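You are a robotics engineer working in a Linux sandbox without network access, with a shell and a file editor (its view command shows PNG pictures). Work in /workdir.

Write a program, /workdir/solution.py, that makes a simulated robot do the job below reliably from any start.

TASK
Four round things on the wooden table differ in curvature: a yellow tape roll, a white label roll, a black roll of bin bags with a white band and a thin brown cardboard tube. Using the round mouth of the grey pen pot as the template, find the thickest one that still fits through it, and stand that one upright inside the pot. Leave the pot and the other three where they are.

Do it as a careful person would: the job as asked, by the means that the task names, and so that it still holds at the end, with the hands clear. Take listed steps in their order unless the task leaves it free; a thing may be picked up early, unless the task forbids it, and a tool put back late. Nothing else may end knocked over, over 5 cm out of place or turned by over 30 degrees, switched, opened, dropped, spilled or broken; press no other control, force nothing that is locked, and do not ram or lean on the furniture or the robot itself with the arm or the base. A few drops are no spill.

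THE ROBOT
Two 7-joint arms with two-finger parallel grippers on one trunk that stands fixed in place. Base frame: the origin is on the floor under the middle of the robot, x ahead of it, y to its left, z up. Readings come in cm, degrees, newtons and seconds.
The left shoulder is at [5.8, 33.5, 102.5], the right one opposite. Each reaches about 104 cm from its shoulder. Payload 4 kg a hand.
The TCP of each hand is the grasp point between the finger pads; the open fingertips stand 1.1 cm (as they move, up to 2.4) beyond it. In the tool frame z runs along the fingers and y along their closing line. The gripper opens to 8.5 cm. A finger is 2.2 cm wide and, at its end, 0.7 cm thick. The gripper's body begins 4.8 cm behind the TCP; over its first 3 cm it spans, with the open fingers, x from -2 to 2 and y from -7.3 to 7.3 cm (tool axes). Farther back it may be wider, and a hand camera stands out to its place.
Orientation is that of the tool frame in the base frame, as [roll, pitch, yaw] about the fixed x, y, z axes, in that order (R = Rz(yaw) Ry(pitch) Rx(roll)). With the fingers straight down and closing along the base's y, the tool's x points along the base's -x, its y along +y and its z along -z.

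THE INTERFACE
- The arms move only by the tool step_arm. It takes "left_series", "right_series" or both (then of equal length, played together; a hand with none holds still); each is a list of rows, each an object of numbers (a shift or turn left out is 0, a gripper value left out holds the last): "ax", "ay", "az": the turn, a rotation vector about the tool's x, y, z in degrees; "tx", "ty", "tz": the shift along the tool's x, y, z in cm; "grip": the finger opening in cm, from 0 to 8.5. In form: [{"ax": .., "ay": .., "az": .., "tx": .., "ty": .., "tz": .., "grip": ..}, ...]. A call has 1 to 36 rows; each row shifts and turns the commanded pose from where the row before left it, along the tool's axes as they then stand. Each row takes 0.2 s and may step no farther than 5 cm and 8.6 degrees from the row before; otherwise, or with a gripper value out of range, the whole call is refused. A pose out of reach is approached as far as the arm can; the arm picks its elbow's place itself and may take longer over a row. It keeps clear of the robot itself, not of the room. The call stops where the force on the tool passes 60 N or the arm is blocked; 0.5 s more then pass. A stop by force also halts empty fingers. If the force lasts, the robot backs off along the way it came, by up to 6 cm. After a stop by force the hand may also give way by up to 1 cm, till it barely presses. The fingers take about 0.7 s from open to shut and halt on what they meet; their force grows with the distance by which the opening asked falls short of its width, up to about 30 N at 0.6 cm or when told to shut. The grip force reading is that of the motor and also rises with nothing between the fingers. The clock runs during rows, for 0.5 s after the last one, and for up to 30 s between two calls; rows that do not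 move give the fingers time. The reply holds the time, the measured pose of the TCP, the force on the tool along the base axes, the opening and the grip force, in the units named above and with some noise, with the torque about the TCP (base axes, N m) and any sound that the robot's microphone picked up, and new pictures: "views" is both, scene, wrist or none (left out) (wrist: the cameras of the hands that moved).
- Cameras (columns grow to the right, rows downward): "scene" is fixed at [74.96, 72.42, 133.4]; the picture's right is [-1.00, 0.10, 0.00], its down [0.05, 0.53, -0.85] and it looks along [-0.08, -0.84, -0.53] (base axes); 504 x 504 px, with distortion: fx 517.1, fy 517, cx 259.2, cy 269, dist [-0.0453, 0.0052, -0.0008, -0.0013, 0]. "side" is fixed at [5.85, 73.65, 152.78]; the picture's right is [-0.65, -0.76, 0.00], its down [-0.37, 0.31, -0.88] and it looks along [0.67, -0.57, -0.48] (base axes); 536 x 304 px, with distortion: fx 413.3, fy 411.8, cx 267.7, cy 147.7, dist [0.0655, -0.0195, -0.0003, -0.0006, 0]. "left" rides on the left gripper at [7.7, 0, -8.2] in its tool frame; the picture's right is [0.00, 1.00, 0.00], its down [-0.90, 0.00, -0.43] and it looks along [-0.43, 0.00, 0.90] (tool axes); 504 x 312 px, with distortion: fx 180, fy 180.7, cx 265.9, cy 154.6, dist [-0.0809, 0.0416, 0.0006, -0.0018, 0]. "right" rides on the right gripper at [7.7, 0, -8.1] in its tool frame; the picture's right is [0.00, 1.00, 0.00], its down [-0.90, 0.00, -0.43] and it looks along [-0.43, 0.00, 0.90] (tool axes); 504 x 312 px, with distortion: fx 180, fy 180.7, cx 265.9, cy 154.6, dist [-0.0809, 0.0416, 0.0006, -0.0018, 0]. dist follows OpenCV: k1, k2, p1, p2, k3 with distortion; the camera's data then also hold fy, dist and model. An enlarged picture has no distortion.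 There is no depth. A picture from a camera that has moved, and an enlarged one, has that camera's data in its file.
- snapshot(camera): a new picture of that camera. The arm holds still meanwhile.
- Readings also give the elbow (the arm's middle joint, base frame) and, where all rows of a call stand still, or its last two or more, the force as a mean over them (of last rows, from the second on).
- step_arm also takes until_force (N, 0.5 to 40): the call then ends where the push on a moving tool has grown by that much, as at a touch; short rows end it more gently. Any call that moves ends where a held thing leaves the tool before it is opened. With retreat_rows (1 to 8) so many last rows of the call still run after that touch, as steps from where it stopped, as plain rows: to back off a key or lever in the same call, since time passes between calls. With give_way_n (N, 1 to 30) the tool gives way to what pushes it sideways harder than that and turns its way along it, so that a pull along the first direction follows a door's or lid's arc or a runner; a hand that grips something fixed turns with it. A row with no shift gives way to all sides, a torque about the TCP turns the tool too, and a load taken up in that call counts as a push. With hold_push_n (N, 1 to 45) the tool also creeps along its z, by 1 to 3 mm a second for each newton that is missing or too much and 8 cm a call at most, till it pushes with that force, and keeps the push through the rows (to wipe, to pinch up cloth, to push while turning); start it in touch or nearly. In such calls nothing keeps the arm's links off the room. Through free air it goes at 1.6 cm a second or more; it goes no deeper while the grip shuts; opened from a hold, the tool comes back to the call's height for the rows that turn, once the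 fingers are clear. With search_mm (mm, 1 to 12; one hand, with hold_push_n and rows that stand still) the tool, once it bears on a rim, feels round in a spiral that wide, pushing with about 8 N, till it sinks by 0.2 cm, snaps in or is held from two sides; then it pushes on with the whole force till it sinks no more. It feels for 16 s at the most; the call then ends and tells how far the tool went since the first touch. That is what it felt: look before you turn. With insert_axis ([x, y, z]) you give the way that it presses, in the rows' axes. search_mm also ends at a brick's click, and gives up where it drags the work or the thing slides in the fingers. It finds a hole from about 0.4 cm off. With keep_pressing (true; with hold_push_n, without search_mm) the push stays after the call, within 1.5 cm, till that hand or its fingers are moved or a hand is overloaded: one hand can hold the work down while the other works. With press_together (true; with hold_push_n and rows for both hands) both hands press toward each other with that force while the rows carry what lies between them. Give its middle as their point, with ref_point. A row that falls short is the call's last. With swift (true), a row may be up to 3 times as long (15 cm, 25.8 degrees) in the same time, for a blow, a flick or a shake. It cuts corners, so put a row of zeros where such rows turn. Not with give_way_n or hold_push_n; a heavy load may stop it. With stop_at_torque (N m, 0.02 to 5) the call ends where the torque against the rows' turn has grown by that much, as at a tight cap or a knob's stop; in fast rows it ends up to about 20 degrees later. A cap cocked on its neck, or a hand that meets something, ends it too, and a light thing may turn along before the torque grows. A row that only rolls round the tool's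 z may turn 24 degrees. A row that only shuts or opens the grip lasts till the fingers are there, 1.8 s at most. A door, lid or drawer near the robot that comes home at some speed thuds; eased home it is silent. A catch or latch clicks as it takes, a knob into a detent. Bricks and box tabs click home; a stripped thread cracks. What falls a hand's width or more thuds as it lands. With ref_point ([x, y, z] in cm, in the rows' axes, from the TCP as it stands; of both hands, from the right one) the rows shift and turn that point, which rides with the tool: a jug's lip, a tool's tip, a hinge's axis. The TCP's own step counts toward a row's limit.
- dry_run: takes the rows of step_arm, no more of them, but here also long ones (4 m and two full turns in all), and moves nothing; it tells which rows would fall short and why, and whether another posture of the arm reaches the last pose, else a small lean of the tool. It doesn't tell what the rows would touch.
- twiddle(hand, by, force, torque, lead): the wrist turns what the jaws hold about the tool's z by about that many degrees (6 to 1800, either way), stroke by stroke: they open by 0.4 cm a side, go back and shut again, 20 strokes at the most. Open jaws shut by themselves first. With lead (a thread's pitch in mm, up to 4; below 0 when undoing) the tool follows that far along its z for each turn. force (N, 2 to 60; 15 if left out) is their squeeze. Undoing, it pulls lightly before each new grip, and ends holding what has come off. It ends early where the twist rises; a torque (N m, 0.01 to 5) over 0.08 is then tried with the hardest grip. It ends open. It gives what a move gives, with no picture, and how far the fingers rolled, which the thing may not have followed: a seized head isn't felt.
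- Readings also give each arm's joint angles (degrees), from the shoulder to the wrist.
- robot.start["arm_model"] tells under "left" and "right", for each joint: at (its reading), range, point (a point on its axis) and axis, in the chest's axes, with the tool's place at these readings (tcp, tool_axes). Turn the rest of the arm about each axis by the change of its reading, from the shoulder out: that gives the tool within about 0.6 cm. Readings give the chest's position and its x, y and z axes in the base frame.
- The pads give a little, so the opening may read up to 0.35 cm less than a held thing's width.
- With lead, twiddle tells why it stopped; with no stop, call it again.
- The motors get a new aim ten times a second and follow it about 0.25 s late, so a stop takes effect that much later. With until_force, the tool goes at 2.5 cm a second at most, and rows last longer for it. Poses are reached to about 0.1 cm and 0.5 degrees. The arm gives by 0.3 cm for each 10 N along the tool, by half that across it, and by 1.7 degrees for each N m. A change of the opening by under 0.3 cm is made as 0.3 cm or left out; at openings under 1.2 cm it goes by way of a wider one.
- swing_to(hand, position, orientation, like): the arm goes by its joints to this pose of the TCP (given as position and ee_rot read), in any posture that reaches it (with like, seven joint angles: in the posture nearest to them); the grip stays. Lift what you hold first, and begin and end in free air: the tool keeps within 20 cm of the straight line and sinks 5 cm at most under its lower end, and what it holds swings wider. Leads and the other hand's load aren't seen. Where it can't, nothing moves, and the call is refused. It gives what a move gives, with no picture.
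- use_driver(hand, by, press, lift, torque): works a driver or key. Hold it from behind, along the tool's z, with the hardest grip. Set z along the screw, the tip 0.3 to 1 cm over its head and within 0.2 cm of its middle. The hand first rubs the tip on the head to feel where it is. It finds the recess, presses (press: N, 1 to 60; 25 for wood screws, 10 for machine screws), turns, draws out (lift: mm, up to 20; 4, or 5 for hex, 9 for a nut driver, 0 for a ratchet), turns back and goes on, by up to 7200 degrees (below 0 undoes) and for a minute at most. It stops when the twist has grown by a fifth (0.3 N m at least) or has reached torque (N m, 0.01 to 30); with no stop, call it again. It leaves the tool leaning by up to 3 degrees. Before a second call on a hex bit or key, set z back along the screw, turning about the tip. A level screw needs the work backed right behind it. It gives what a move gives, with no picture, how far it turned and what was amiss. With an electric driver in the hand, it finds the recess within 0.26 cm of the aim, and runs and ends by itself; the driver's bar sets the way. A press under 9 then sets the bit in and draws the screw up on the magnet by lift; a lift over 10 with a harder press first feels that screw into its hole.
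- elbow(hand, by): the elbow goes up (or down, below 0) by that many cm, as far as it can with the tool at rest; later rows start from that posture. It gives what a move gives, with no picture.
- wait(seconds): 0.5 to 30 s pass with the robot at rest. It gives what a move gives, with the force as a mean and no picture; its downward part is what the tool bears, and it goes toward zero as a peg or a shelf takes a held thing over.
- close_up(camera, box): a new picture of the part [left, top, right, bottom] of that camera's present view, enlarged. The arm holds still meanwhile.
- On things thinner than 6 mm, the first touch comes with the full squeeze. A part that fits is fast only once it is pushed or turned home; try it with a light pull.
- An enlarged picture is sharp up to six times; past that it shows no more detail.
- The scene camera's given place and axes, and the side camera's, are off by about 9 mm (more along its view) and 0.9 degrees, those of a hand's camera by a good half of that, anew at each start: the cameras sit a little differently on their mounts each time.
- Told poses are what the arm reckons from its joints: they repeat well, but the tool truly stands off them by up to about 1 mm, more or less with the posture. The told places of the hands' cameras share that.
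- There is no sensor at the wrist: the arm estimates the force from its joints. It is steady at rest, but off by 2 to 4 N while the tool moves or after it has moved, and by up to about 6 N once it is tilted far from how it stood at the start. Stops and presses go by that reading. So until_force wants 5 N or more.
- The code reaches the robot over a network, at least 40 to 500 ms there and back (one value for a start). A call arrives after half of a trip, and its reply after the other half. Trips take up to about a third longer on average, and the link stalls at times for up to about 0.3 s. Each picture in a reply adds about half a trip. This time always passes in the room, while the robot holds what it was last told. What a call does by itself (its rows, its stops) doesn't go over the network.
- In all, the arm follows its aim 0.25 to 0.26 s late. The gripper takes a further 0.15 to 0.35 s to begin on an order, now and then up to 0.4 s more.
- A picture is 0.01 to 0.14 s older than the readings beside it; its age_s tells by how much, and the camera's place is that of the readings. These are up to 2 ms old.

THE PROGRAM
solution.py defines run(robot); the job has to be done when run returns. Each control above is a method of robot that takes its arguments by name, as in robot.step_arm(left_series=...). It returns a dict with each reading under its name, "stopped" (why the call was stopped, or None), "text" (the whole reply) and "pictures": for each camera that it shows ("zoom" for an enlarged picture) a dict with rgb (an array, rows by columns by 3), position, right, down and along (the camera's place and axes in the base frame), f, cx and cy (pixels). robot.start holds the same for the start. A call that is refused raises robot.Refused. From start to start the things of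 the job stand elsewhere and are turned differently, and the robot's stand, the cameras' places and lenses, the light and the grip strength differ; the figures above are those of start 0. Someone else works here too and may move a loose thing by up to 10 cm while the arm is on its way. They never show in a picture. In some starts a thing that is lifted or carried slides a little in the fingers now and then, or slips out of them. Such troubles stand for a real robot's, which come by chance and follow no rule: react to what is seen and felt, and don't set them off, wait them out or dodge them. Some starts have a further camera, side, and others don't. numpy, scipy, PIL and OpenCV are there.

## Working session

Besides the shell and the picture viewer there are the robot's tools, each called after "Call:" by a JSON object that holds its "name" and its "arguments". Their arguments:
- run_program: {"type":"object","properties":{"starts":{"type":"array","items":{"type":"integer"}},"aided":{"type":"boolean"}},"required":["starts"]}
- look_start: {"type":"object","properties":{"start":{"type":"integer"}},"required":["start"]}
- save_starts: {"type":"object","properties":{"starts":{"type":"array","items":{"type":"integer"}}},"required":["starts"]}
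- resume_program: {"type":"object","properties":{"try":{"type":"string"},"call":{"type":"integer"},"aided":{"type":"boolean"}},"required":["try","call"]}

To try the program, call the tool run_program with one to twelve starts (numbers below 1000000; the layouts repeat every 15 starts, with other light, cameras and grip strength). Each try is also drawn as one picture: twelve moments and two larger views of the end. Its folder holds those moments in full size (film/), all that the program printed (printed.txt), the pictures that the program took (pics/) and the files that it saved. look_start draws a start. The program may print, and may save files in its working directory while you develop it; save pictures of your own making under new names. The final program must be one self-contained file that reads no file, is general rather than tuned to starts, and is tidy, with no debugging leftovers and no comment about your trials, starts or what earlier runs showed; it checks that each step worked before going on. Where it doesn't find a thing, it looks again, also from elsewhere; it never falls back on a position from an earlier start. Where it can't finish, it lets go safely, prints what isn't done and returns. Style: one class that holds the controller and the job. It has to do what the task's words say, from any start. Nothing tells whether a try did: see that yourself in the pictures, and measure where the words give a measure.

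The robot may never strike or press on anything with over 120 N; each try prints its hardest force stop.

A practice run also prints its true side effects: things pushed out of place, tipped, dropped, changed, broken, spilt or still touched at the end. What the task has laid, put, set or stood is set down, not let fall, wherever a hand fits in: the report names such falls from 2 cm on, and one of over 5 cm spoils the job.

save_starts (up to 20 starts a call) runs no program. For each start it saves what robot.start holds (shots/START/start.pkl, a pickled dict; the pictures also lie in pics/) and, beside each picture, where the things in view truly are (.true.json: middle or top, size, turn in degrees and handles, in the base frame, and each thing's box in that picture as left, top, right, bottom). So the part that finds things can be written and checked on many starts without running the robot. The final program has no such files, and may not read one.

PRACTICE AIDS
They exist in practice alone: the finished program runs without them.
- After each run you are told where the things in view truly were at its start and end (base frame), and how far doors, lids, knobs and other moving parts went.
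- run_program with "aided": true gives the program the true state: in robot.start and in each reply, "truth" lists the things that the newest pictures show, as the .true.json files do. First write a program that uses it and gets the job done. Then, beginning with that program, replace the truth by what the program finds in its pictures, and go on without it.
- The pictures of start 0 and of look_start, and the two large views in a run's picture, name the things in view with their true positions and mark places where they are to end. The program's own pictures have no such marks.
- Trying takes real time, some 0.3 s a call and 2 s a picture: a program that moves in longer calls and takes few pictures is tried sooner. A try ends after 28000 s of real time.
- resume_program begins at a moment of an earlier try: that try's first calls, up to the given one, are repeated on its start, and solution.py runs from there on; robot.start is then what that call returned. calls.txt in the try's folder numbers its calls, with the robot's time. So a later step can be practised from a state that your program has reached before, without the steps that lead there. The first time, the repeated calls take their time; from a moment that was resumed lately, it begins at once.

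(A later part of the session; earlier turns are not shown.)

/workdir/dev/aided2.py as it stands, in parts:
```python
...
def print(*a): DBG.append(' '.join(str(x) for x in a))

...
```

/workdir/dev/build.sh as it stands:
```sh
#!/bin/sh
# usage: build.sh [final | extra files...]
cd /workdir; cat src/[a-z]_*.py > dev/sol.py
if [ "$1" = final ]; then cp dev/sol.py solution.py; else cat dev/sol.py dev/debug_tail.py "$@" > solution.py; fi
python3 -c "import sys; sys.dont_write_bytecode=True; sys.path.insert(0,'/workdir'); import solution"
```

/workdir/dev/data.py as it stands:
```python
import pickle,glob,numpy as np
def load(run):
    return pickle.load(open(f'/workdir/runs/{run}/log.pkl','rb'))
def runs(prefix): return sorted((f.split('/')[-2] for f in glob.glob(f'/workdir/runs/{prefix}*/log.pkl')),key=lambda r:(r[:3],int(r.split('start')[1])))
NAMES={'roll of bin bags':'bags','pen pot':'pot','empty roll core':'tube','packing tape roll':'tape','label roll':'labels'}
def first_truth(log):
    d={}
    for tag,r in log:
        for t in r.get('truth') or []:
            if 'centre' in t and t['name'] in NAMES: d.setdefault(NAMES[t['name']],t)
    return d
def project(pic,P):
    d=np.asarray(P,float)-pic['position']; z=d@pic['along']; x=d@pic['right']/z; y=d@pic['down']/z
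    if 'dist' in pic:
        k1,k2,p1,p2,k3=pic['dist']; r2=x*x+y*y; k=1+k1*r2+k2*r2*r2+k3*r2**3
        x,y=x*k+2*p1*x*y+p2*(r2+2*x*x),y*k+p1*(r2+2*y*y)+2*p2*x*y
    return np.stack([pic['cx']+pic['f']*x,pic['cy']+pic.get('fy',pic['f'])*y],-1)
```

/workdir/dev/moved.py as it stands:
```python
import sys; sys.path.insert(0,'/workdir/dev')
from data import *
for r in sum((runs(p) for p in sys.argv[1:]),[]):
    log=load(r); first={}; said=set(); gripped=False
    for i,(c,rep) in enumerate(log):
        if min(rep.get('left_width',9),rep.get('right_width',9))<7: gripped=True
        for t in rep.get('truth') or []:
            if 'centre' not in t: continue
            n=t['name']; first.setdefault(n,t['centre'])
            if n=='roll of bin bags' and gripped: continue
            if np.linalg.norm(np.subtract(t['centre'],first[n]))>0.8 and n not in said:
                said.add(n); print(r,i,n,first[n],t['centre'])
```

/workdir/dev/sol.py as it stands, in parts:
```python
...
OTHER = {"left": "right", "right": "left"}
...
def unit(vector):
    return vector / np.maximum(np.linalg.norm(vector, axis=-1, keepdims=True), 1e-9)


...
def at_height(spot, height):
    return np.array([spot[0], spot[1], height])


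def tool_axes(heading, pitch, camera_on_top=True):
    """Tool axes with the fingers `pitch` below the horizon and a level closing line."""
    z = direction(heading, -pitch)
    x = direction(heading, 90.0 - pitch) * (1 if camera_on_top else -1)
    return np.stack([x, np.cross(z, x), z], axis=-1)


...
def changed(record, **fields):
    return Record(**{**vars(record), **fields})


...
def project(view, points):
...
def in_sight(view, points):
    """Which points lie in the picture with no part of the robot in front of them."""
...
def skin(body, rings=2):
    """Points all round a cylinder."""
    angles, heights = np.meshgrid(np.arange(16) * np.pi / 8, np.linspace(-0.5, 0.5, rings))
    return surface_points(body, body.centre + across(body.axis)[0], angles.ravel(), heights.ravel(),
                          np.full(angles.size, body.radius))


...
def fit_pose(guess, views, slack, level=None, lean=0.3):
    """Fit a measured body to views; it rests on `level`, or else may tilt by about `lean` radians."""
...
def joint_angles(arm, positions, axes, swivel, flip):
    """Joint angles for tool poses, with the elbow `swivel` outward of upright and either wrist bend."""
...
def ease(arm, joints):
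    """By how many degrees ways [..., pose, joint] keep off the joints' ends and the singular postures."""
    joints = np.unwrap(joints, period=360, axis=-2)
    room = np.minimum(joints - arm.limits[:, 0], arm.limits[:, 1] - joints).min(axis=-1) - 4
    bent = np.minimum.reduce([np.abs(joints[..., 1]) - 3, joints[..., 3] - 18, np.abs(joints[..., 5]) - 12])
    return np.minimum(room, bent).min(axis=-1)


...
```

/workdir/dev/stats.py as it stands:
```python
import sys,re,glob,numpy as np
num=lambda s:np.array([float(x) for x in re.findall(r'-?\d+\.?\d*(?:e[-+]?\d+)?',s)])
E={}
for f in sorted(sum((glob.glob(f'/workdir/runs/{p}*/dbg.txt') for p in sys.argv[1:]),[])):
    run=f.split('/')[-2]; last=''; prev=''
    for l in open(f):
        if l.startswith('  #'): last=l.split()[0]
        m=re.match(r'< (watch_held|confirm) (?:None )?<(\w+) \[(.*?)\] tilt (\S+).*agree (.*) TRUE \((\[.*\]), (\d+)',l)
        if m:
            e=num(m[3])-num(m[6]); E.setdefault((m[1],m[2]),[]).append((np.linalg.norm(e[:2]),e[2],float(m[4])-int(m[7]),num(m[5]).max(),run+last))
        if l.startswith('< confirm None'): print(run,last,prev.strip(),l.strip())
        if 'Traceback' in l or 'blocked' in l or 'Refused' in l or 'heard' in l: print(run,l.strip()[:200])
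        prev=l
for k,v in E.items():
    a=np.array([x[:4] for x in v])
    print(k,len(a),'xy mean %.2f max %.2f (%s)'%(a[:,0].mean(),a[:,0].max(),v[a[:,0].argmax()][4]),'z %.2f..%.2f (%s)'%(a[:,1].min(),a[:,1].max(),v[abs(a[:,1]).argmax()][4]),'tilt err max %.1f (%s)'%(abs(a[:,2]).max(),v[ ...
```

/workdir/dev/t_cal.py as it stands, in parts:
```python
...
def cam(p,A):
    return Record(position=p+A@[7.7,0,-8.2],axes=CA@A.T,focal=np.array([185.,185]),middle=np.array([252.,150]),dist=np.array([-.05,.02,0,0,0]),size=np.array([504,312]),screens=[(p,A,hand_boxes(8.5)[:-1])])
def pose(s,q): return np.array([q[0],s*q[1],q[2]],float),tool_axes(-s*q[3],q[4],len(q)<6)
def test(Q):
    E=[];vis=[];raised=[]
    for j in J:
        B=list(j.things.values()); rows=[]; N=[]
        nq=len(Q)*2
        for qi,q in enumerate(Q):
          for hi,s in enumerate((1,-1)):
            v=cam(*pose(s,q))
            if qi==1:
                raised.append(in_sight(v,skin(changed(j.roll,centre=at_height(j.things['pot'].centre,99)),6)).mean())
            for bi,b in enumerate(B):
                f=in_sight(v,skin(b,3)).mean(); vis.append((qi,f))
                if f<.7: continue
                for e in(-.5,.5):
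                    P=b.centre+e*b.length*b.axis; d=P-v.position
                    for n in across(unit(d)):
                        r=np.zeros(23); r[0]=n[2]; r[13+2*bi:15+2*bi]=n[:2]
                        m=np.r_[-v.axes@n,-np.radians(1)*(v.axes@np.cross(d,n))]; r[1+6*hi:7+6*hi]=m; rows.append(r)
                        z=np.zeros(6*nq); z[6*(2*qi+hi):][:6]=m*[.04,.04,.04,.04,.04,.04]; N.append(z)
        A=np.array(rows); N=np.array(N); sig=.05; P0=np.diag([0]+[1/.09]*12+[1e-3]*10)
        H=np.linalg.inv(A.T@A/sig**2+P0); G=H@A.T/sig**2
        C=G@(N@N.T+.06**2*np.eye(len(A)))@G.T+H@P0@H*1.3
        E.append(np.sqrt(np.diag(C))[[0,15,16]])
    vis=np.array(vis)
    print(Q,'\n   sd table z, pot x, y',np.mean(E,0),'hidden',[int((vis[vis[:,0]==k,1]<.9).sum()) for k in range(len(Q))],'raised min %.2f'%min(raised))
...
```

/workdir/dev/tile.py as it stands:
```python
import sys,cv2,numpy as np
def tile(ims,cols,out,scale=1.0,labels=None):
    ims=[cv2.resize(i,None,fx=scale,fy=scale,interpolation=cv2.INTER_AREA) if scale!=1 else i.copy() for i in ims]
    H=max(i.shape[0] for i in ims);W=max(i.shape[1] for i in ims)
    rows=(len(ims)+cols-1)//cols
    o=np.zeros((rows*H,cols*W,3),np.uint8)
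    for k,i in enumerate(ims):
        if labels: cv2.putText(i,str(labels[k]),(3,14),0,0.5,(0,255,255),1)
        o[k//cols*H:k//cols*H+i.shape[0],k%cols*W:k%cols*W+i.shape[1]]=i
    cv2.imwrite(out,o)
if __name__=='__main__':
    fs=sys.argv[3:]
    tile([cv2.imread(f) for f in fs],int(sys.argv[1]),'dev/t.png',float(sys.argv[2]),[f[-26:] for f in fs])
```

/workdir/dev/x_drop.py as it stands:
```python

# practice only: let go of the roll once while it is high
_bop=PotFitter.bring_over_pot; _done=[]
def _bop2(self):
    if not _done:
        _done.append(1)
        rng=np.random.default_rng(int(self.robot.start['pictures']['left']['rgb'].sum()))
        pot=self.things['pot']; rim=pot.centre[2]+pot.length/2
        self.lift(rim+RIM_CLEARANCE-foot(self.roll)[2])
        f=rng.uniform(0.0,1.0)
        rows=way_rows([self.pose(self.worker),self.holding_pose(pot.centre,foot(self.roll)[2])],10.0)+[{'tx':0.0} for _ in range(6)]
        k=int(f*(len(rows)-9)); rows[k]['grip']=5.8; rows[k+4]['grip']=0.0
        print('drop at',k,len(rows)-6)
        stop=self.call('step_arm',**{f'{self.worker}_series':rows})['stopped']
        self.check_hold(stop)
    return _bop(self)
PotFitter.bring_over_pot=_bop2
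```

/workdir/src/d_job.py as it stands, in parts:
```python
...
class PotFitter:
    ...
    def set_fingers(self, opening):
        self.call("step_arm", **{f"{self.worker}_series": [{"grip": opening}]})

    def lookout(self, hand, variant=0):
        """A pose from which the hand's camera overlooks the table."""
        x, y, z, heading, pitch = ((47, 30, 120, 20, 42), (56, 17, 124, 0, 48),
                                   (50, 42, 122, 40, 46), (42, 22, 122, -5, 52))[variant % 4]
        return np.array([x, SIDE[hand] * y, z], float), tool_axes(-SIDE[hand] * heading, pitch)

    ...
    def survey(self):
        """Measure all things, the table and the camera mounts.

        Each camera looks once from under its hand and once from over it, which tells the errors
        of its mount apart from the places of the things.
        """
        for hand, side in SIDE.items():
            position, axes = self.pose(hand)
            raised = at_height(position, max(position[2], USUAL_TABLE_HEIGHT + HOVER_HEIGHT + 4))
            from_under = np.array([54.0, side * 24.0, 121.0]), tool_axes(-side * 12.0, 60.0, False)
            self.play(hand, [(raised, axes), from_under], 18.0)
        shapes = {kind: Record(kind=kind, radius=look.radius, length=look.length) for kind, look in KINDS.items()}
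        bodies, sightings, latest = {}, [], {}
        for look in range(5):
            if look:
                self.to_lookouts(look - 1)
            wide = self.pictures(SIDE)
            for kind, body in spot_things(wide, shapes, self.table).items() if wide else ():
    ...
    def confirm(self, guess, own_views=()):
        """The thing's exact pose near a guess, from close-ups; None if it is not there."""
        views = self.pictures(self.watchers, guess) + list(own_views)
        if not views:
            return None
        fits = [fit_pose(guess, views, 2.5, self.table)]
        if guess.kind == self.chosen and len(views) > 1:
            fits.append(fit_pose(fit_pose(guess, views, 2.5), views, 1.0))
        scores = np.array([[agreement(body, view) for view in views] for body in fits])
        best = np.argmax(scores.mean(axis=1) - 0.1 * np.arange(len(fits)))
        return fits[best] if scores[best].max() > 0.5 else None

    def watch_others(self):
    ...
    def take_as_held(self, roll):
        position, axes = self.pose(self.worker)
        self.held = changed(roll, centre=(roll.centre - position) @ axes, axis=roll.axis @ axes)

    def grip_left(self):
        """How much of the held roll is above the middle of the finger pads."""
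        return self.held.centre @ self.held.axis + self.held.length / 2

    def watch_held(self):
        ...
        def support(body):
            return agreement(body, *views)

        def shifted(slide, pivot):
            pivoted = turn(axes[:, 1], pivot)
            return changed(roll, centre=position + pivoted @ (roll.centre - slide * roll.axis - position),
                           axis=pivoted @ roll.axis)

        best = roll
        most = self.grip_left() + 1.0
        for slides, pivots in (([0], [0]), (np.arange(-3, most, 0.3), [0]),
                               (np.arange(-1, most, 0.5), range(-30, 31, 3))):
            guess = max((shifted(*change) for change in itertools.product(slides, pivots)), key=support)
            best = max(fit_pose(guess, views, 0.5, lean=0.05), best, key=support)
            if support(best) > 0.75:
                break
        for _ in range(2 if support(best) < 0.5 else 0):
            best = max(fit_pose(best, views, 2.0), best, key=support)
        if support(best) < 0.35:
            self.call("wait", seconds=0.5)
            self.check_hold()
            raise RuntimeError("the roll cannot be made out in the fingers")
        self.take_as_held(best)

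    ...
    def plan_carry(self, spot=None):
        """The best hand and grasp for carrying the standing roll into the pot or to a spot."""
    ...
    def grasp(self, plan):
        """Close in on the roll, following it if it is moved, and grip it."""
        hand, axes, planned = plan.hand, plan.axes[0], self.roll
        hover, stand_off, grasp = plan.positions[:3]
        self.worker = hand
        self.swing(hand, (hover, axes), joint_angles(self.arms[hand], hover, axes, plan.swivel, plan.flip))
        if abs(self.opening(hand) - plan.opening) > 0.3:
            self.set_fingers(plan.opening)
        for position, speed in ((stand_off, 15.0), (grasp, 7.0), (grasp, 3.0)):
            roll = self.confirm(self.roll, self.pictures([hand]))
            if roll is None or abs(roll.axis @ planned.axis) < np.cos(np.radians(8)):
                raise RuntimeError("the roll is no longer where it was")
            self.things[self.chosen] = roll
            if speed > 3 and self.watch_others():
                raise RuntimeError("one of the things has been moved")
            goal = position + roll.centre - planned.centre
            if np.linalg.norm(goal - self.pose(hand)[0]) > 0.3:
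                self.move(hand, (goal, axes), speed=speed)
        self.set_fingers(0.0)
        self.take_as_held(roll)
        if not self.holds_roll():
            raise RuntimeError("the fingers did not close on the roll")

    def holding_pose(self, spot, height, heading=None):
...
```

```bash
cd /workdir && python3 - <<'EOF'
p='src/d_job.py'; s=open(p).read()
a=s.index('        best = roll\n        most ='); b=s.index('        if support(best) < 0.35:')
s=s[:a]+'''        best = fit_pose(roll, views, 0.5, lean=0.001)
        for stride, pivots, lean in ((0.3, [0], 0.001), (0.5, range(-30, 31, 3), 0.3)):
            if support(best) > 0.75:
                break
            changes = itertools.product(np.arange(-2.0, self.grip_left() + 1.0, stride), pivots)
            guesses = sorted((shifted(*change) for change in changes), key=support)[-4:]
            fitted = max((fit_pose(guess, views, 1.0, lean=lean) for guess in guesses), key=support)
            if support(fitted) > support(best) + 0.08:
                best = fitted
'''+s[b:]
s=s.replace('''        best = np.argmax(scores.mean(axis=1) - 0.1 * np.arange(len(fits)))
        return fits[best] if scores[best].max() > 0.5 else None
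''','''        credible = scores.max(axis=1) > 0.5
        best = np.argmax(credible + scores.mean(axis=1) - 0.1 * np.arange(len(fits)))
        return fits[best] if credible[best] else None
''')
s=s.replace('''        self.set_fingers(0.0)
        self.take_as_held(roll)
''','''        self.set_fingers(0.0)
        self.take_as_held(roll)
        between_pads = np.array([1.0, 0.0, 1.0])
        self.held = changed(self.held, centre=self.held.centre * between_pads, axis=unit(self.held.axis * between_pads))
''')
s=s.replace("((47, 30, 120, 20, 42), (56, 17, 124, 0, 48),","((45, 30, 120, 32, 36), (56, 17, 124, 0, 48),").replace("(50, 42, 122, 40, 46)","(54, 42, 122, 50, 46)")
s=s.replace("tool_axes(-side * 12.0, 60.0, False)","tool_axes(-side * 25.0, 62.0, False)")
open(p,'w').write(s)
EOF
dev/build.sh dev/x_drop.py; cat > dev/t_vis.py <<'EOF'
import sys; sys.argv=['x']
exec(open('t_cal.py').read().split('def test')[0])
for i,j in enumerate(J):
    p=j.plan_carry(); v=cam(*j.lookout(OTHER[p.hand]))
    print(i,p.hand,round(p.worth),[round(in_sight(v,skin(b,6)).mean(),2) for b in (changed(j.roll,centre=at_height(j.things['pot'].centre,99)),j.roll,j.things['pot'])],project(v,at_height(j.things['pot'].centre,108.5)).round())
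for k in range(4):
    q=joint_angles(j.arms['left'],*j.lookout('left',k),0,False); print(q,ease(j.arms['left'],q[None]))
print(j.arms['left'].limits.tolist())
EOF
cd dev; python3 t_vis.py
```

```text
0 left 1 [np.float64(0.71), np.float64(1.0), np.float64(1.0)] [200. -16.]
1 left 14 [np.float64(1.0), np.float64(1.0), np.float64(1.0)] [269.  27.]
2 left 12 [np.float64(1.0), np.float64(1.0), np.float64(1.0)] [342.  77.]
3 right 18 [np.float64(1.0), np.float64(1.0), np.float64(1.0)] [246.  28.]
4 left 15 [np.float64(1.0), np.float64(1.0), np.float64(1.0)] [270.  33.]
5 left 19 [np.float64(0.81), np.float64(1.0), np.float64(1.0)] [201. -10.]
6 right 18 [np.float64(0.83), np.float64(1.0), np.float64(1.0)] [316.  -8.]
7 left 14 [np.float64(1.0), np.float64(1.0), np.float64(1.0)] [312.  47.]
8 right 17 [np.float64(0.73), np.float64(1.0), np.float64(1.0)] [345. -15.]
9 right 15 [np.float64(1.0), np.float64(1.0), np.float64(1.0)] [347.  27.]
10 right 19 [np.float64(0.74), np.float64(1.0), np.float64(1.0)] [329. -15.]
11 right 13 [np.float64(1.0), np.float64(1.0), np.float64(1.0)] [425.  25.]
12 right 18 [np.float64(0.73), np.float64(1.0), np.float64(1.0)] [301. -16.]
13 right 8 [np.float64(0.53), np.float64(1.0), np.float64(1.0)] [364. -30.]
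14 left 16 [np.float64(1.0), np.float64(1.0), np.float64(1.0)] [324.  89.]
[-29.03 -15.07   0.   114.05 -53.73  61.39  79.84] 12.070240473259418
[ 29.56   2.9    0.    82.53  22.75  58.61 -35.18] -0.10027751502781257
[-36.28  14.82   0.    73.15 -43.89  88.88  85.91] 11.81644697633459
[ 38.03 -13.63   0.    98.11  26.91  68.16 -47.04] 10.628719079770605
[[-175.0, 175.0], [-126.0, 126.0], [-175.0, 175.0], [2.0, 145.0], [-175.0, 175.0], [-117.0, 117.0], [-175.0, 175.0]]
```

Call:
{"name": "run_program", "arguments": {"starts": [126,128,133,151,152,154,155,157,161,162,163,165], "aided": true}}

```text
start 126: the program ran to its end; ended at 93 s after 64 calls; force stops 0; side effects: none; picture: runs/011_start126/film.png
truly, at the start (base frame, cm): roll of bin bags middle [86.4, 0.5, 84.9], turned -95.0 degrees; pen pot top [85.9, -16.2, 75.8], turned 157.0 degrees; empty roll core middle [66.4, -9.7, 77.0], turned -95.0 degrees
truly, at the end (base frame, cm): roll of bin bags middle [90.8, 0.2, 78.0], turned -39.0 degrees; pen pot top [85.9, -16.2, 75.8], turned 157.0 degrees
The mouth is 7.5 cm wide; the roll of bin bags 5.1, the label roll 8.2, the tape roll 10.7, the cardboard tube 3.1.
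The thickest that fits is the roll of bin bags.
drop at 1 8
Setback: the roll slipped out of the fingers.
Setback: neither hand can take the roll where it is.
Not done: nothing has been stood in the pot.

start 128: the program ran to its end; ended at 268 s after 188 calls; force stops 0; side effects: none; picture: runs/011_start128/film.png
truly, at the start (base frame, cm): roll of bin bags middle [75.5, 26.8, 84.9], turned 161.0 degrees; pen pot top [85.3, -26.4, 75.8], turned 165.0 degrees; empty roll core middle [68.1, -6.0, 77.0], turned -93.0 degrees
truly, at the end (base frame, cm): roll of bin bags middle [85.3, -26.4, 85.3], turned 107.0 degrees; pen pot top [85.3, -26.4, 75.8], turned 165.0 degrees
The mouth is 7.5 cm wide; the roll of bin bags 5.2, the label roll 8.2, the tape roll 10.8, the cardboard tube 3.1.
The thickest that fits is the roll of bin bags.
drop at 0 8
Setback: the roll slipped out of the fingers.
Done: the roll of bin bags stands upright in the pot.

start 133: the program ran to its end; ended at 199 s after 152 calls; force stops 0; side effects: pen pot was pushed out of place; picture: runs/011_start133/film.png
truly, at the start (base frame, cm): roll of bin bags middle [89.8, 14.8, 84.9], turned -163.0 degrees; pen pot top [89.7, -39.3, 75.8], turned 96.0 degrees; empty roll core middle [70.7, -5.9, 77.0], turned -96.0 degrees
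truly, at the end (base frame, cm): roll of bin bags middle [94.8, -44.6, 85.3], turned -86.0 degrees; pen pot top [94.9, -44.9, 75.8], turned 119.0 degrees
The mouth is 7.6 cm wide; the roll of bin bags 5.2, the label roll 8.3, the tape roll 10.9, the cardboard tube 3.1.
The thickest that fits is the roll of bin bags.
drop at 2 8
Setback: the roll slipped out of the fingers.
Done: the roll of bin bags stands upright in the pot.

start 151: the program ran to its end; ended at 236 s after 161 calls; force stops 0; side effects: label core was pushed out of place; picture: runs/011_start151/film.png
truly, at the start (base frame, cm): roll of bin bags middle [68.8, 31.9, 84.9], turned -42.0 degrees; pen pot top [82.0, -11.3, 75.8], turned 46.0 degrees; empty roll core middle [70.2, 4.0, 77.0], turned -88.0 degrees; pen pot middle [82.0, -11.3, 80.3], turned 46.0 degrees
truly, at the end (base frame, cm): roll of bin bags middle [81.7, -16.6, 85.3], turned 59.0 degrees; pen pot top [81.7, -16.2, 75.8], turned 44.0 degrees
The mouth is 7.7 cm wide; the roll of bin bags 5.3, the label roll 8.3, the tape roll 10.9, the cardboard tube 3.1.
The thickest that fits is the roll of bin bags.
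drop at 2 8
Setback: the roll slipped out of the fingers.
Setback: the left hand fell short of its pose.
Done: the roll of bin bags stands upright in the pot.

start 152: the program ran to its end; ended at 174 s after 145 calls; force stops 0; side effects: none; picture: runs/011_start152/film.png
truly, at the start (base frame, cm): roll of bin bags middle [92.3, 14.1, 84.9], turned 142.0 degrees; pen pot top [74.8, -30.5, 75.8], turned -40.0 degrees; pen pot middle [74.8, -30.5, 80.3], turned -40.0 degrees; empty roll core middle [67.6, 0.7, 77.0], turned -90.0 degrees
truly, at the end (base frame, cm): roll of bin bags middle [74.8, -30.5, 85.3], turned 130.0 degrees; pen pot top [74.8, -30.5, 75.8], turned -40.0 degrees
The mouth is 7.7 cm wide; the roll of bin bags 5.2, the label roll 8.2, the tape roll 10.9, the cardboard tube 3.1.
The thickest that fits is the roll of bin bags.
Setback: the roll has slid down in the fingers.
drop at 0 8
Setback: the roll slipped out of the fingers.
Done: the roll of bin bags stands upright in the pot.

start 154: the program ran to its end; ended at 201 s after 150 calls; force stops 0; side effects: none; picture: runs/011_start154/film.png
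truly, at the start (base frame, cm): roll of bin bags middle [74.6, 34.0, 84.9], turned -80.0 degrees; pen pot top [80.3, -12.6, 75.8], turned 96.0 degrees; empty roll core middle [65.1, 1.2, 77.0], turned -87.0 degrees; pen pot middle [80.3, -12.6, 80.3], turned 96.0 degrees
truly, at the end (base frame, cm): roll of bin bags middle [80.1, -13.2, 85.3], turned 36.0 degrees; pen pot top [80.2, -13.0, 75.8], turned 98.0 degrees
The mouth is 7.5 cm wide; the roll of bin bags 5.2, the label roll 8.2, the tape roll 10.8, the cardboard tube 3.1.
The thickest that fits is the roll of bin bags.
drop at 1 8
Setback: the roll slipped out of the fingers.
Done: the roll of bin bags stands upright in the pot.

start 155: the program ran to its end; ended at 125 s after 94 calls; force stops 0; side effects: none; picture: runs/011_start155/film.png
truly, at the start (base frame, cm): roll of bin bags middle [93.6, 31.7, 84.9], turned 121.0 degrees; pen pot top [88.5, 13.9, 75.8], turned -128.0 degrees; empty roll core middle [64.7, 5.4, 77.0], turned -85.0 degrees
truly, at the end (base frame, cm): roll of bin bags middle [88.9, 14.3, 85.3], turned 113.0 degrees; pen pot top [88.5, 14.0, 75.8], turned -128.0 degrees
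The mouth is 7.6 cm wide; the roll of bin bags 5.1, the label roll 8.3, the tape roll 10.8, the cardboard tube 3.1.
The thickest that fits is the roll of bin bags.
drop at 3 8
Done: the roll of bin bags stands upright in the pot.

start 157: the program ran to its end; ended at 149 s after 124 calls; force stops 0; side effects: none; picture: runs/011_start157/film.png
truly, at the start (base frame, cm): roll of bin bags middle [84.8, 28.7, 84.9], turned 130.0 degrees; pen pot top [80.2, -22.4, 75.8], turned -166.0 degrees; empty roll core middle [63.7, 3.8, 77.0], turned -85.0 degrees; pen pot middle [80.2, -22.4, 80.3], turned -166.0 degrees
truly, at the end (base frame, cm): roll of bin bags middle [80.5, -22.3, 85.3], turned 88.0 degrees; pen pot top [80.2, -22.4, 75.8], turned -166.0 degrees
The mouth is 7.5 cm wide; the roll of bin bags 5.2, the label roll 8.2, the tape roll 10.8, the cardboard tube 3.1.
The thickest that fits is the roll of bin bags.
Setback: the roll has slid down in the fingers.
drop at 3 8
Done: the roll of bin bags stands upright in the pot.

start 161: the program ran to its end; ended at 371 s after 282 calls; force stops 0; side effects: none; picture: runs/011_start161/film.png
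truly, at the start (base frame, cm): roll of bin bags middle [62.1, 5.7, 84.9], turned -93.0 degrees; pen pot top [60.2, -26.3, 75.8], turned -138.0 degrees; pen pot middle [60.2, -26.3, 80.3], turned -138.0 degrees; empty roll core middle [65.6, -11.5, 77.0], turned -96.0 degrees
truly, at the end (base frame, cm): roll of bin bags middle [60.3, -26.4, 85.3], turned -90.0 degrees; pen pot top [60.2, -26.3, 75.8], turned -139.0 degrees; pen pot middle [60.2, -26.3, 80.3], turned -139.0 degrees
The mouth is 7.6 cm wide; the roll of bin bags 5.2, the label roll 8.2, the tape roll 10.7, the cardboard tube 3.0.
The thickest that fits is the roll of bin bags.
drop at 2 8
Setback: the roll slipped out of the fingers.
Setback: the roll is no longer where it was.
Setback: the roll is no longer where it was.
Setback: the roll is no longer where it was.
Setback: the roll is no longer where it was.
Setback: the roll is no longer where it was.
Done: the roll of bin bags stands upright in the pot.

start 162: the program ran to its end; ended at 81 s after 69 calls; force stops 0; side effects: none; picture: runs/011_start162/film.png
truly, at the start (base frame, cm): roll of bin bags middle [85.9, 11.8, 84.9], turned 27.0 degrees; pen pot top [91.9, -15.7, 75.8], turned 132.0 degrees; empty roll core middle [69.8, 4.3, 77.0], turned -86.0 degrees
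truly, at the end (base frame, cm): roll of bin bags middle [91.7, 0.7, 78.0], turned -23.0 degrees; pen pot top [91.9, -15.7, 75.8], turned 132.0 degrees
The mouth is 7.6 cm wide; the roll of bin bags 5.2, the label roll 8.3, the tape roll 10.8, the cardboard tube 3.1.
The thickest that fits is the roll of bin bags.
drop at 2 8
Setback: the roll slipped out of the fingers.
Setback: neither hand can take the roll where it is.
Not done: nothing has been stood in the pot.

start 163: the program ran to its end; ended at 248 s after 185 calls; force stops 0; side effects: none; picture: runs/011_start163/film.png
truly, at the start (base frame, cm): roll of bin bags middle [89.8, 14.8, 84.9], turned -163.0 degrees; pen pot top [89.7, -39.3, 75.8], turned 96.0 degrees; empty roll core middle [70.7, -5.9, 77.0], turned -96.0 degrees
truly, at the end (base frame, cm): roll of bin bags middle [90.4, -40.0, 85.3], turned 169.0 degrees; pen pot top [90.0, -39.8, 75.8], turned 94.0 degrees
The mouth is 7.6 cm wide; the roll of bin bags 5.2, the label roll 8.2, the tape roll 10.8, the cardboard tube 3.1.
The thickest that fits is the roll of bin bags.
drop at 0 8
Setback: the roll slipped out of the fingers.
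Done: the roll of bin bags stands upright in the pot.

start 165: the program ran to its end; ended at 105 s after 71 calls; force stops 0; side effects: none; picture: runs/011_start165/film.png
truly, at the start (base frame, cm): roll of bin bags middle [97.1, -4.0, 84.9], turned 26.0 degrees; pen pot top [91.7, 16.6, 75.8], turned 88.0 degrees; empty roll core middle [70.5, 5.1, 77.0], turned -88.0 degrees
truly, at the end (base frame, cm): roll of bin bags middle [99.2, 5.2, 78.0], turned 70.0 degrees; pen pot top [91.8, 16.8, 75.8], turned 87.0 degrees
The mouth is 7.5 cm wide; the roll of bin bags 5.1, the label roll 8.1, the tape roll 10.7, the cardboard tube 3.1.
The thickest that fits is the roll of bin bags.
drop at 2 8
Setback: the roll slipped out of the fingers.
Setback: neither hand can take the roll where it is.
Not done: nothing has been stood in the pot.
```

```bash
cd /workdir && python3 dev/moved.py 011; python3 dev/stats.py 011 | grep -vE "confirm None|heard" | cut -c1-250; for s in 151 161; do echo == $s; awk '/^> withdraw/{f=1} f' runs/011_start$s/dbg.txt | grep -vE "^> (confirm|watch|grasp|plan|turn)" | cut -c1-220 | head -36; done;  python3 - <<'EOF'
import cv2,sys
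sys.path.insert(0,'/workdir/dev')
from tile import tile
L=[126,162,165,151]
tile([cv2.imread(f'/workdir/runs/011_start{s}/film.png')[600:,640:] for s in L],2,'/workdir/dev/t.png',1,L)
EOF
```

```text
011_start133 60 pen pot [89.7, -39.3, 80.3] [94.9, -44.9, 80.3]
011_start151 60 pen pot [82.0, -11.3, 80.3] [81.7, -16.2, 80.3]
011_start151 60 empty roll core [70.2, 4.0, 77.0] [69.1, 11.7, 77.0]
011_start161 62 empty roll core [65.6, -11.5, 77.0] [65.9, -9.2, 77.0]
011_start165 55 packing tape roll [107.3, 11.1, 77.8] [109.6, 13.0, 77.8]
011_start128 ! swing_to Refused('it found no way there; nothing moved')
011_start165 ! swing_to Refused('it found no way there; nothing moved')
('confirm', 'bags') 135 xy mean 0.25 max 2.53 (011_start161#188) z -1.96..0.41 (011_start161#114) tilt err max 180.0 (011_start151#122) agree [0.5  0.66 0.92] 011_start161#114
('watch_held', 'bags') 109 xy mean 0.19 max 0.70 (011_start155#72) z -0.36..0.66 (011_start155#72) tilt err max 179.9 (011_start151#93) agree [0.35 0.54 0.84] 011_start157#110
('confirm', 'pot') 59 xy mean 0.20 max 0.57 (011_start133#129) z -0.12..0.37 (011_start133#64) tilt err max 0.0 (011_start126#56) agree [0.72 0.76 0.96] 011_start133#100
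== 151
> withdraw 
  #61 step_arm left t=78.8 [81.55, -11.27, 103.57] q=[17, 53, -6, 62, 92, -29, -75] F=[-1.0, 1.3, -1.0] w=8.51  
  #62 step_arm left t=81.5 [76.01, -3.64, 107.0] q=[9, 42, -9, 80, 86, -33, -64] F=[0.5, 2.5, -0.3] w=8.51  
  #63 step_arm left t=82.7 [75.46, -3.73, 108.44] q=[9, 40, -8, 80, 88, -33, -67] F=[0.6, 2.1, -0.2] w=8.51  
> find_roll 
  #64 swing_to left t=91.2 [44.99, 30.01, 120.0] q=[-25, -15, 4, 114, -53, 61, 80] F=[1.6, 1.7, -0.5] w=8.51  
< confirm <bags [69.32  0.41 78.05] tilt 90.0 head 51> agree [0.79 0.97 0.81 0.97] TRUE ([69.6, 0.4, 78.0], 90)
< confirm <pot [ 81.6  -16.4   80.38] tilt 0.0 head 53> agree [1. 1.] TRUE ([81.7, -16.2, 80.3], 0)
< confirm None agree [0.   0.18] TRUE None
< confirm <tube [68.86 11.79 77.  ] tilt 90.0 head 5> agree [1. 1.] TRUE None
< confirm <pot [ 81.59 -16.4   80.38] tilt 0.0 head 68> agree [0.97 1.  ] TRUE ([81.7, -16.2, 80.3], 0)
< plan_righting <plan left worth 18.0 grasp [69.2  0.5 78.7] z [ 0.05 -0.26 -0.96] end z [ 0.98 -0.02 -0.17] swivel 0 flip False spot [73.32243419 -1.5876436 ] skew None> 
  #79 swing_to left t=106.2 [61.68, 2.74, 108.43] q=[21, 40, -2, 43, -12, 88, 107] F=[0.4, 2.3, 0.0] w=8.51  
  #80 step_arm left t=107.6 [61.68, 2.76, 108.42] q=[21, 40, -2, 43, -12, 88, 107] F=[0.4, 2.5, 0.1] w=7.52  
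< confirm <bags [69.37  0.41 78.06] tilt 90.0 head 51> agree [0.93 0.99 0.94 0.99] TRUE ([69.6, 0.4, 78.0], 90)
  #84 step_arm left t=112.4 [68.79, 3.34, 88.37] q=[18, 55, -2, 50, -13, 67, 114] F=[0.8, 1.0, -0.3] w=7.52  
< confirm <bags [69.42  0.47 78.05] tilt 90.0 head 51> agree [0.97 0.99 0.92 0.99] TRUE ([69.6, 0.4, 78.0], 90)
  #88 step_arm left t=117.0 [69.27, 0.54, 78.68] q=[20, 64, -3, 50, -12, 58, 114] F=[0.9, 1.3, -0.5] w=7.52  
< confirm <bags [69.38  0.45 78.07] tilt 90.0 head 51> agree [0.84 0.65 0.84 0.73] TRUE ([69.6, 0.4, 78.0], 90)
  #91 step_arm left t=120.4 [69.29, 0.54, 78.69] q=[20, 64, -3, 50, -12, 58, 114] F=[0.3, 1.9, -0.2] w=5.13  
> lift 4.5155688488580665
  #92 step_arm left t=122.1 [69.31, 0.61, 83.21] q=[20, 61, -3, 48, -11, 63, 113] F=[0.2, 1.8, -4.7] w=5.13  
  #93 step_arm left t=129.5 [72.6, -1.7, 89.52] q=[84, 95, 85, 96, 16, -15, 70] F=[1.5, 0.9, -1.7] w=5.13  
< watch_held None <bags [73.42 -1.69 89.41] tilt 0.1 head -64> in tool [-0.04  0.02  0.83] agree 0.85 TRUE ([73.5, -1.8, 89.7], 180)
> set_on_table 
> lower 
  #96 step_arm left t=133.8 [72.7, -1.72, 84.74] q=[84, 102, 84, 94, 12, -13, 68] F=[0.8, 2.2, 1.3] w=5.13 stopped in row 10 (left hand): the force on the tool changed by as much as  
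< watch_held None <bags [73.52 -1.73 84.64] tilt 0.2 head 164> in tool [-0.04  0.    0.83] agree 0.80 TRUE ([73.5, -1.8, 85.0], 180)
< lower True 
> withdraw 
  #99 step_arm left t=136.2 [72.65, -1.61, 84.74] q=[84, 102, 84, 94, 12, -14, 68] F=[0.2, 2.4, 0.7] w=8.51  
  #100 step_arm left t=138.9 [62.74, -1.5, 86.49] q=[98, 100, 82, 109, 12, -15, 67] F=[1.2, 1.6, 1.3] w=8.51  
  #101 step_arm left t=144.8 [58.19, -1.43, 99.8] q=[96, 58, 62, 117, -56, -27, 169] F=[0.7, 2.4, 0.5] w=8.51  
  #102 wait left t=146.0 [58.2, -1.44, 99.78] q=[96, 58, 62, 117, -56, -27, 169] F=[0.6, 2.3, 0.3] w=8.51  
  #103 step_arm left t=147.0 [58.2, -1.44, 99.78] q=[96, 58, 62, 117, -56, -27, 169] F=[0.7, 2.4, 0.4] w=8.51  
  #104 wait left t=148.2 [58.2, -1.44, 99.78] q=[96, 58, 62, 117, -56, -27, 169] F=[0.7, 2.3, 0.4] w=8.51  
== 161
> withdraw 
  #63 step_arm right t=78.1 [60.26, -26.42, 103.06] q=[-21, 35, 6, 102, 102, -78, -45] F=[-1.5, -1.7, -0.7] w=8.53  
  #64 step_arm right t=80.8 [56.09, -34.83, 106.53] q=[-30, 33, 10, 98, 109, -89, -47] F=[-1.7, -1.4, -0.8] w=8.53  
  #65 step_arm right t=81.8 [55.56, -34.56, 108.41] q=[-30, 30, 10, 98, 110, -90, -49] F=[-1.3, -2.8, -0.7] w=8.53  
> find_roll 
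  #66 swing_to right t=91.8 [45.02, -29.95, 120.06] q=[-26, -15, 3, 114, -53, 61, 80] F=[-1.8, -2.0, -0.2] w=8.53  
< confirm <bags [ 67.97 -15.05  79.87] tilt 77.6 head 87> agree [0.26 0.19 0.79 0.91] TRUE ([67.8, -15.0, 80.0], 77)
< confirm <tube [65.98 -9.25 76.96] tilt 90.0 head 174> agree [0.42 0.55] TRUE None
< confirm <pot [ 60.29 -26.27  80.3 ] tilt 0.0 head 32> agree [0.82 1.  ] TRUE ([60.2, -26.3, 80.3], 0)
< plan_righting <plan right worth 20.2 grasp [ 68.  -15.1  79.9] z [ 0.19 -0.15 -0.97] end z [ 0.25  0.91 -0.34] swivel 0 flip False spot [ 77.96922597 -23.05293258] skew None> 
  #77 swing_to right t=104.0 [59.64, -12.19, 108.37] q=[27, 33, -1, 56, 13, 86, 55] F=[0.7, 0.0, 1.3] w=8.53  
  #78 step_arm right t=105.2 [59.64, -12.21, 108.4] q=[27, 33, -1, 56, 13, 86, 55] F=[0.8, 0.1, 1.5] w=7.45  
< confirm <bags [ 67.95 -15.03  79.89] tilt 77.5 head 87> agree [0.07 0.7  0.78 0.97] TRUE ([67.8, -15.0, 80.0], 77)
  #82 step_arm right t=109.2 [66.11, -13.71, 89.62] q=[23, 46, 0, 66, 14, 62, 53] F=[-1.2, 1.0, 0.1] w=7.45  
< confirm <bags [ 67.96 -15.11  79.8 ] tilt 77.5 head 87> agree [0.19 0.31 0.74 0.82] TRUE ([67.8, -15.0, 80.0], 77)
  #86 step_arm right t=113.6 [68.0, -15.07, 79.85] q=[22, 54, 0, 69, 16, 51, 52] F=[-0.5, 0.6, 1.3] w=7.45  
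< confirm None agree [0.46 0.23 0.46 0.45] TRUE ([67.8, -15.0, 80.0], 77)
! grasp RuntimeError('the roll is no longer where it was')
> withdraw 
  #89 step_arm right t=117.2 [66.06, -13.54, 89.64] q=[23, 46, -1, 67, 15, 62, 53] F=[-0.1, 0.3, 0.0] w=7.45  
  #90 step_arm right t=120.0 [59.7, -12.3, 108.44] q=[27, 33, -2, 56, 14, 86, 54] F=[-0.2, 0.2, -0.6] w=7.45  
  #91 step_arm right t=121.2 [59.71, -12.28, 108.45] q=[27, 33, -2, 56, 14, 86, 54] F=[0.1, 0.1, -0.8] w=8.53  
> find_roll 
  #92 swing_to right t=125.5 [45.03, -30.01, 119.99] q=[-27, -15, 3, 114, -53, 61, 80] F=[-1.1, 0.5, 0.3] w=8.53  
< confirm <bags [ 67.97 -15.06  79.87] tilt 77.6 head 87> agree [0.26 0.19 0.78 0.89] TRUE ([67.8, -15.0, 80.0], 77)
< confirm <tube [65.97 -9.25 76.95] tilt 90.0 head 174> agree [0.39 0.55] TRUE None
< confirm <pot [ 60.29 -26.27  80.3 ] tilt 0.0 head 30> agree [0.85 1.  ] TRUE ([60.2, -26.3, 80.3], 0)
< plan_righting <plan right worth 20.2 grasp [ 68.  -15.1  79.9] z [ 0.19 -0.15 -0.97] end z [ 0.25  0.91 -0.34] swivel 0 flip False spot [ 77.97320601 -23.05688622] skew None> 
  #103 swing_to right t=137.3 [59.66, -12.24, 108.45] q=[28, 33, 1, 56, 12, 86, 55] F=[-0.5, 0.1, -0.5] w=8.53  
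  #104 step_arm right t=138.5 [59.65, -12.25, 108.42] q=[28, 33, 1, 56, 12, 86, 55] F=[-0.4, 0.0, -0.6] w=7.45  
< confirm <bags [ 67.96 -15.06  79.87] tilt 77.5 head 87> agree [0.21 0.46 0.77 0.96] TRUE ([67.8, -15.0, 80.0], 77)
< confirm None agree [0.42] TRUE None
< confirm None agree [0.45] TRUE None
  #110 step_arm right t=143.1 [66.11, -13.49, 89.59] q=[24, 46, 0, 66, 13, 62, 54] F=[0.2, -0.1, 0.3] w=7.45  
< confirm <bags [ 67.96 -15.13  79.79] tilt 77.7 head 87> agree [0.52 0.05 0.77 0.83] TRUE ([67.8, -15.0, 80.0], 77)
  #114 step_arm right t=147.3 [67.99, -15.15, 79.74] q=[22, 54, 1, 69, 15, 50, 53] F=[-0.1, 0.7, 1.6] w=7.45  
```

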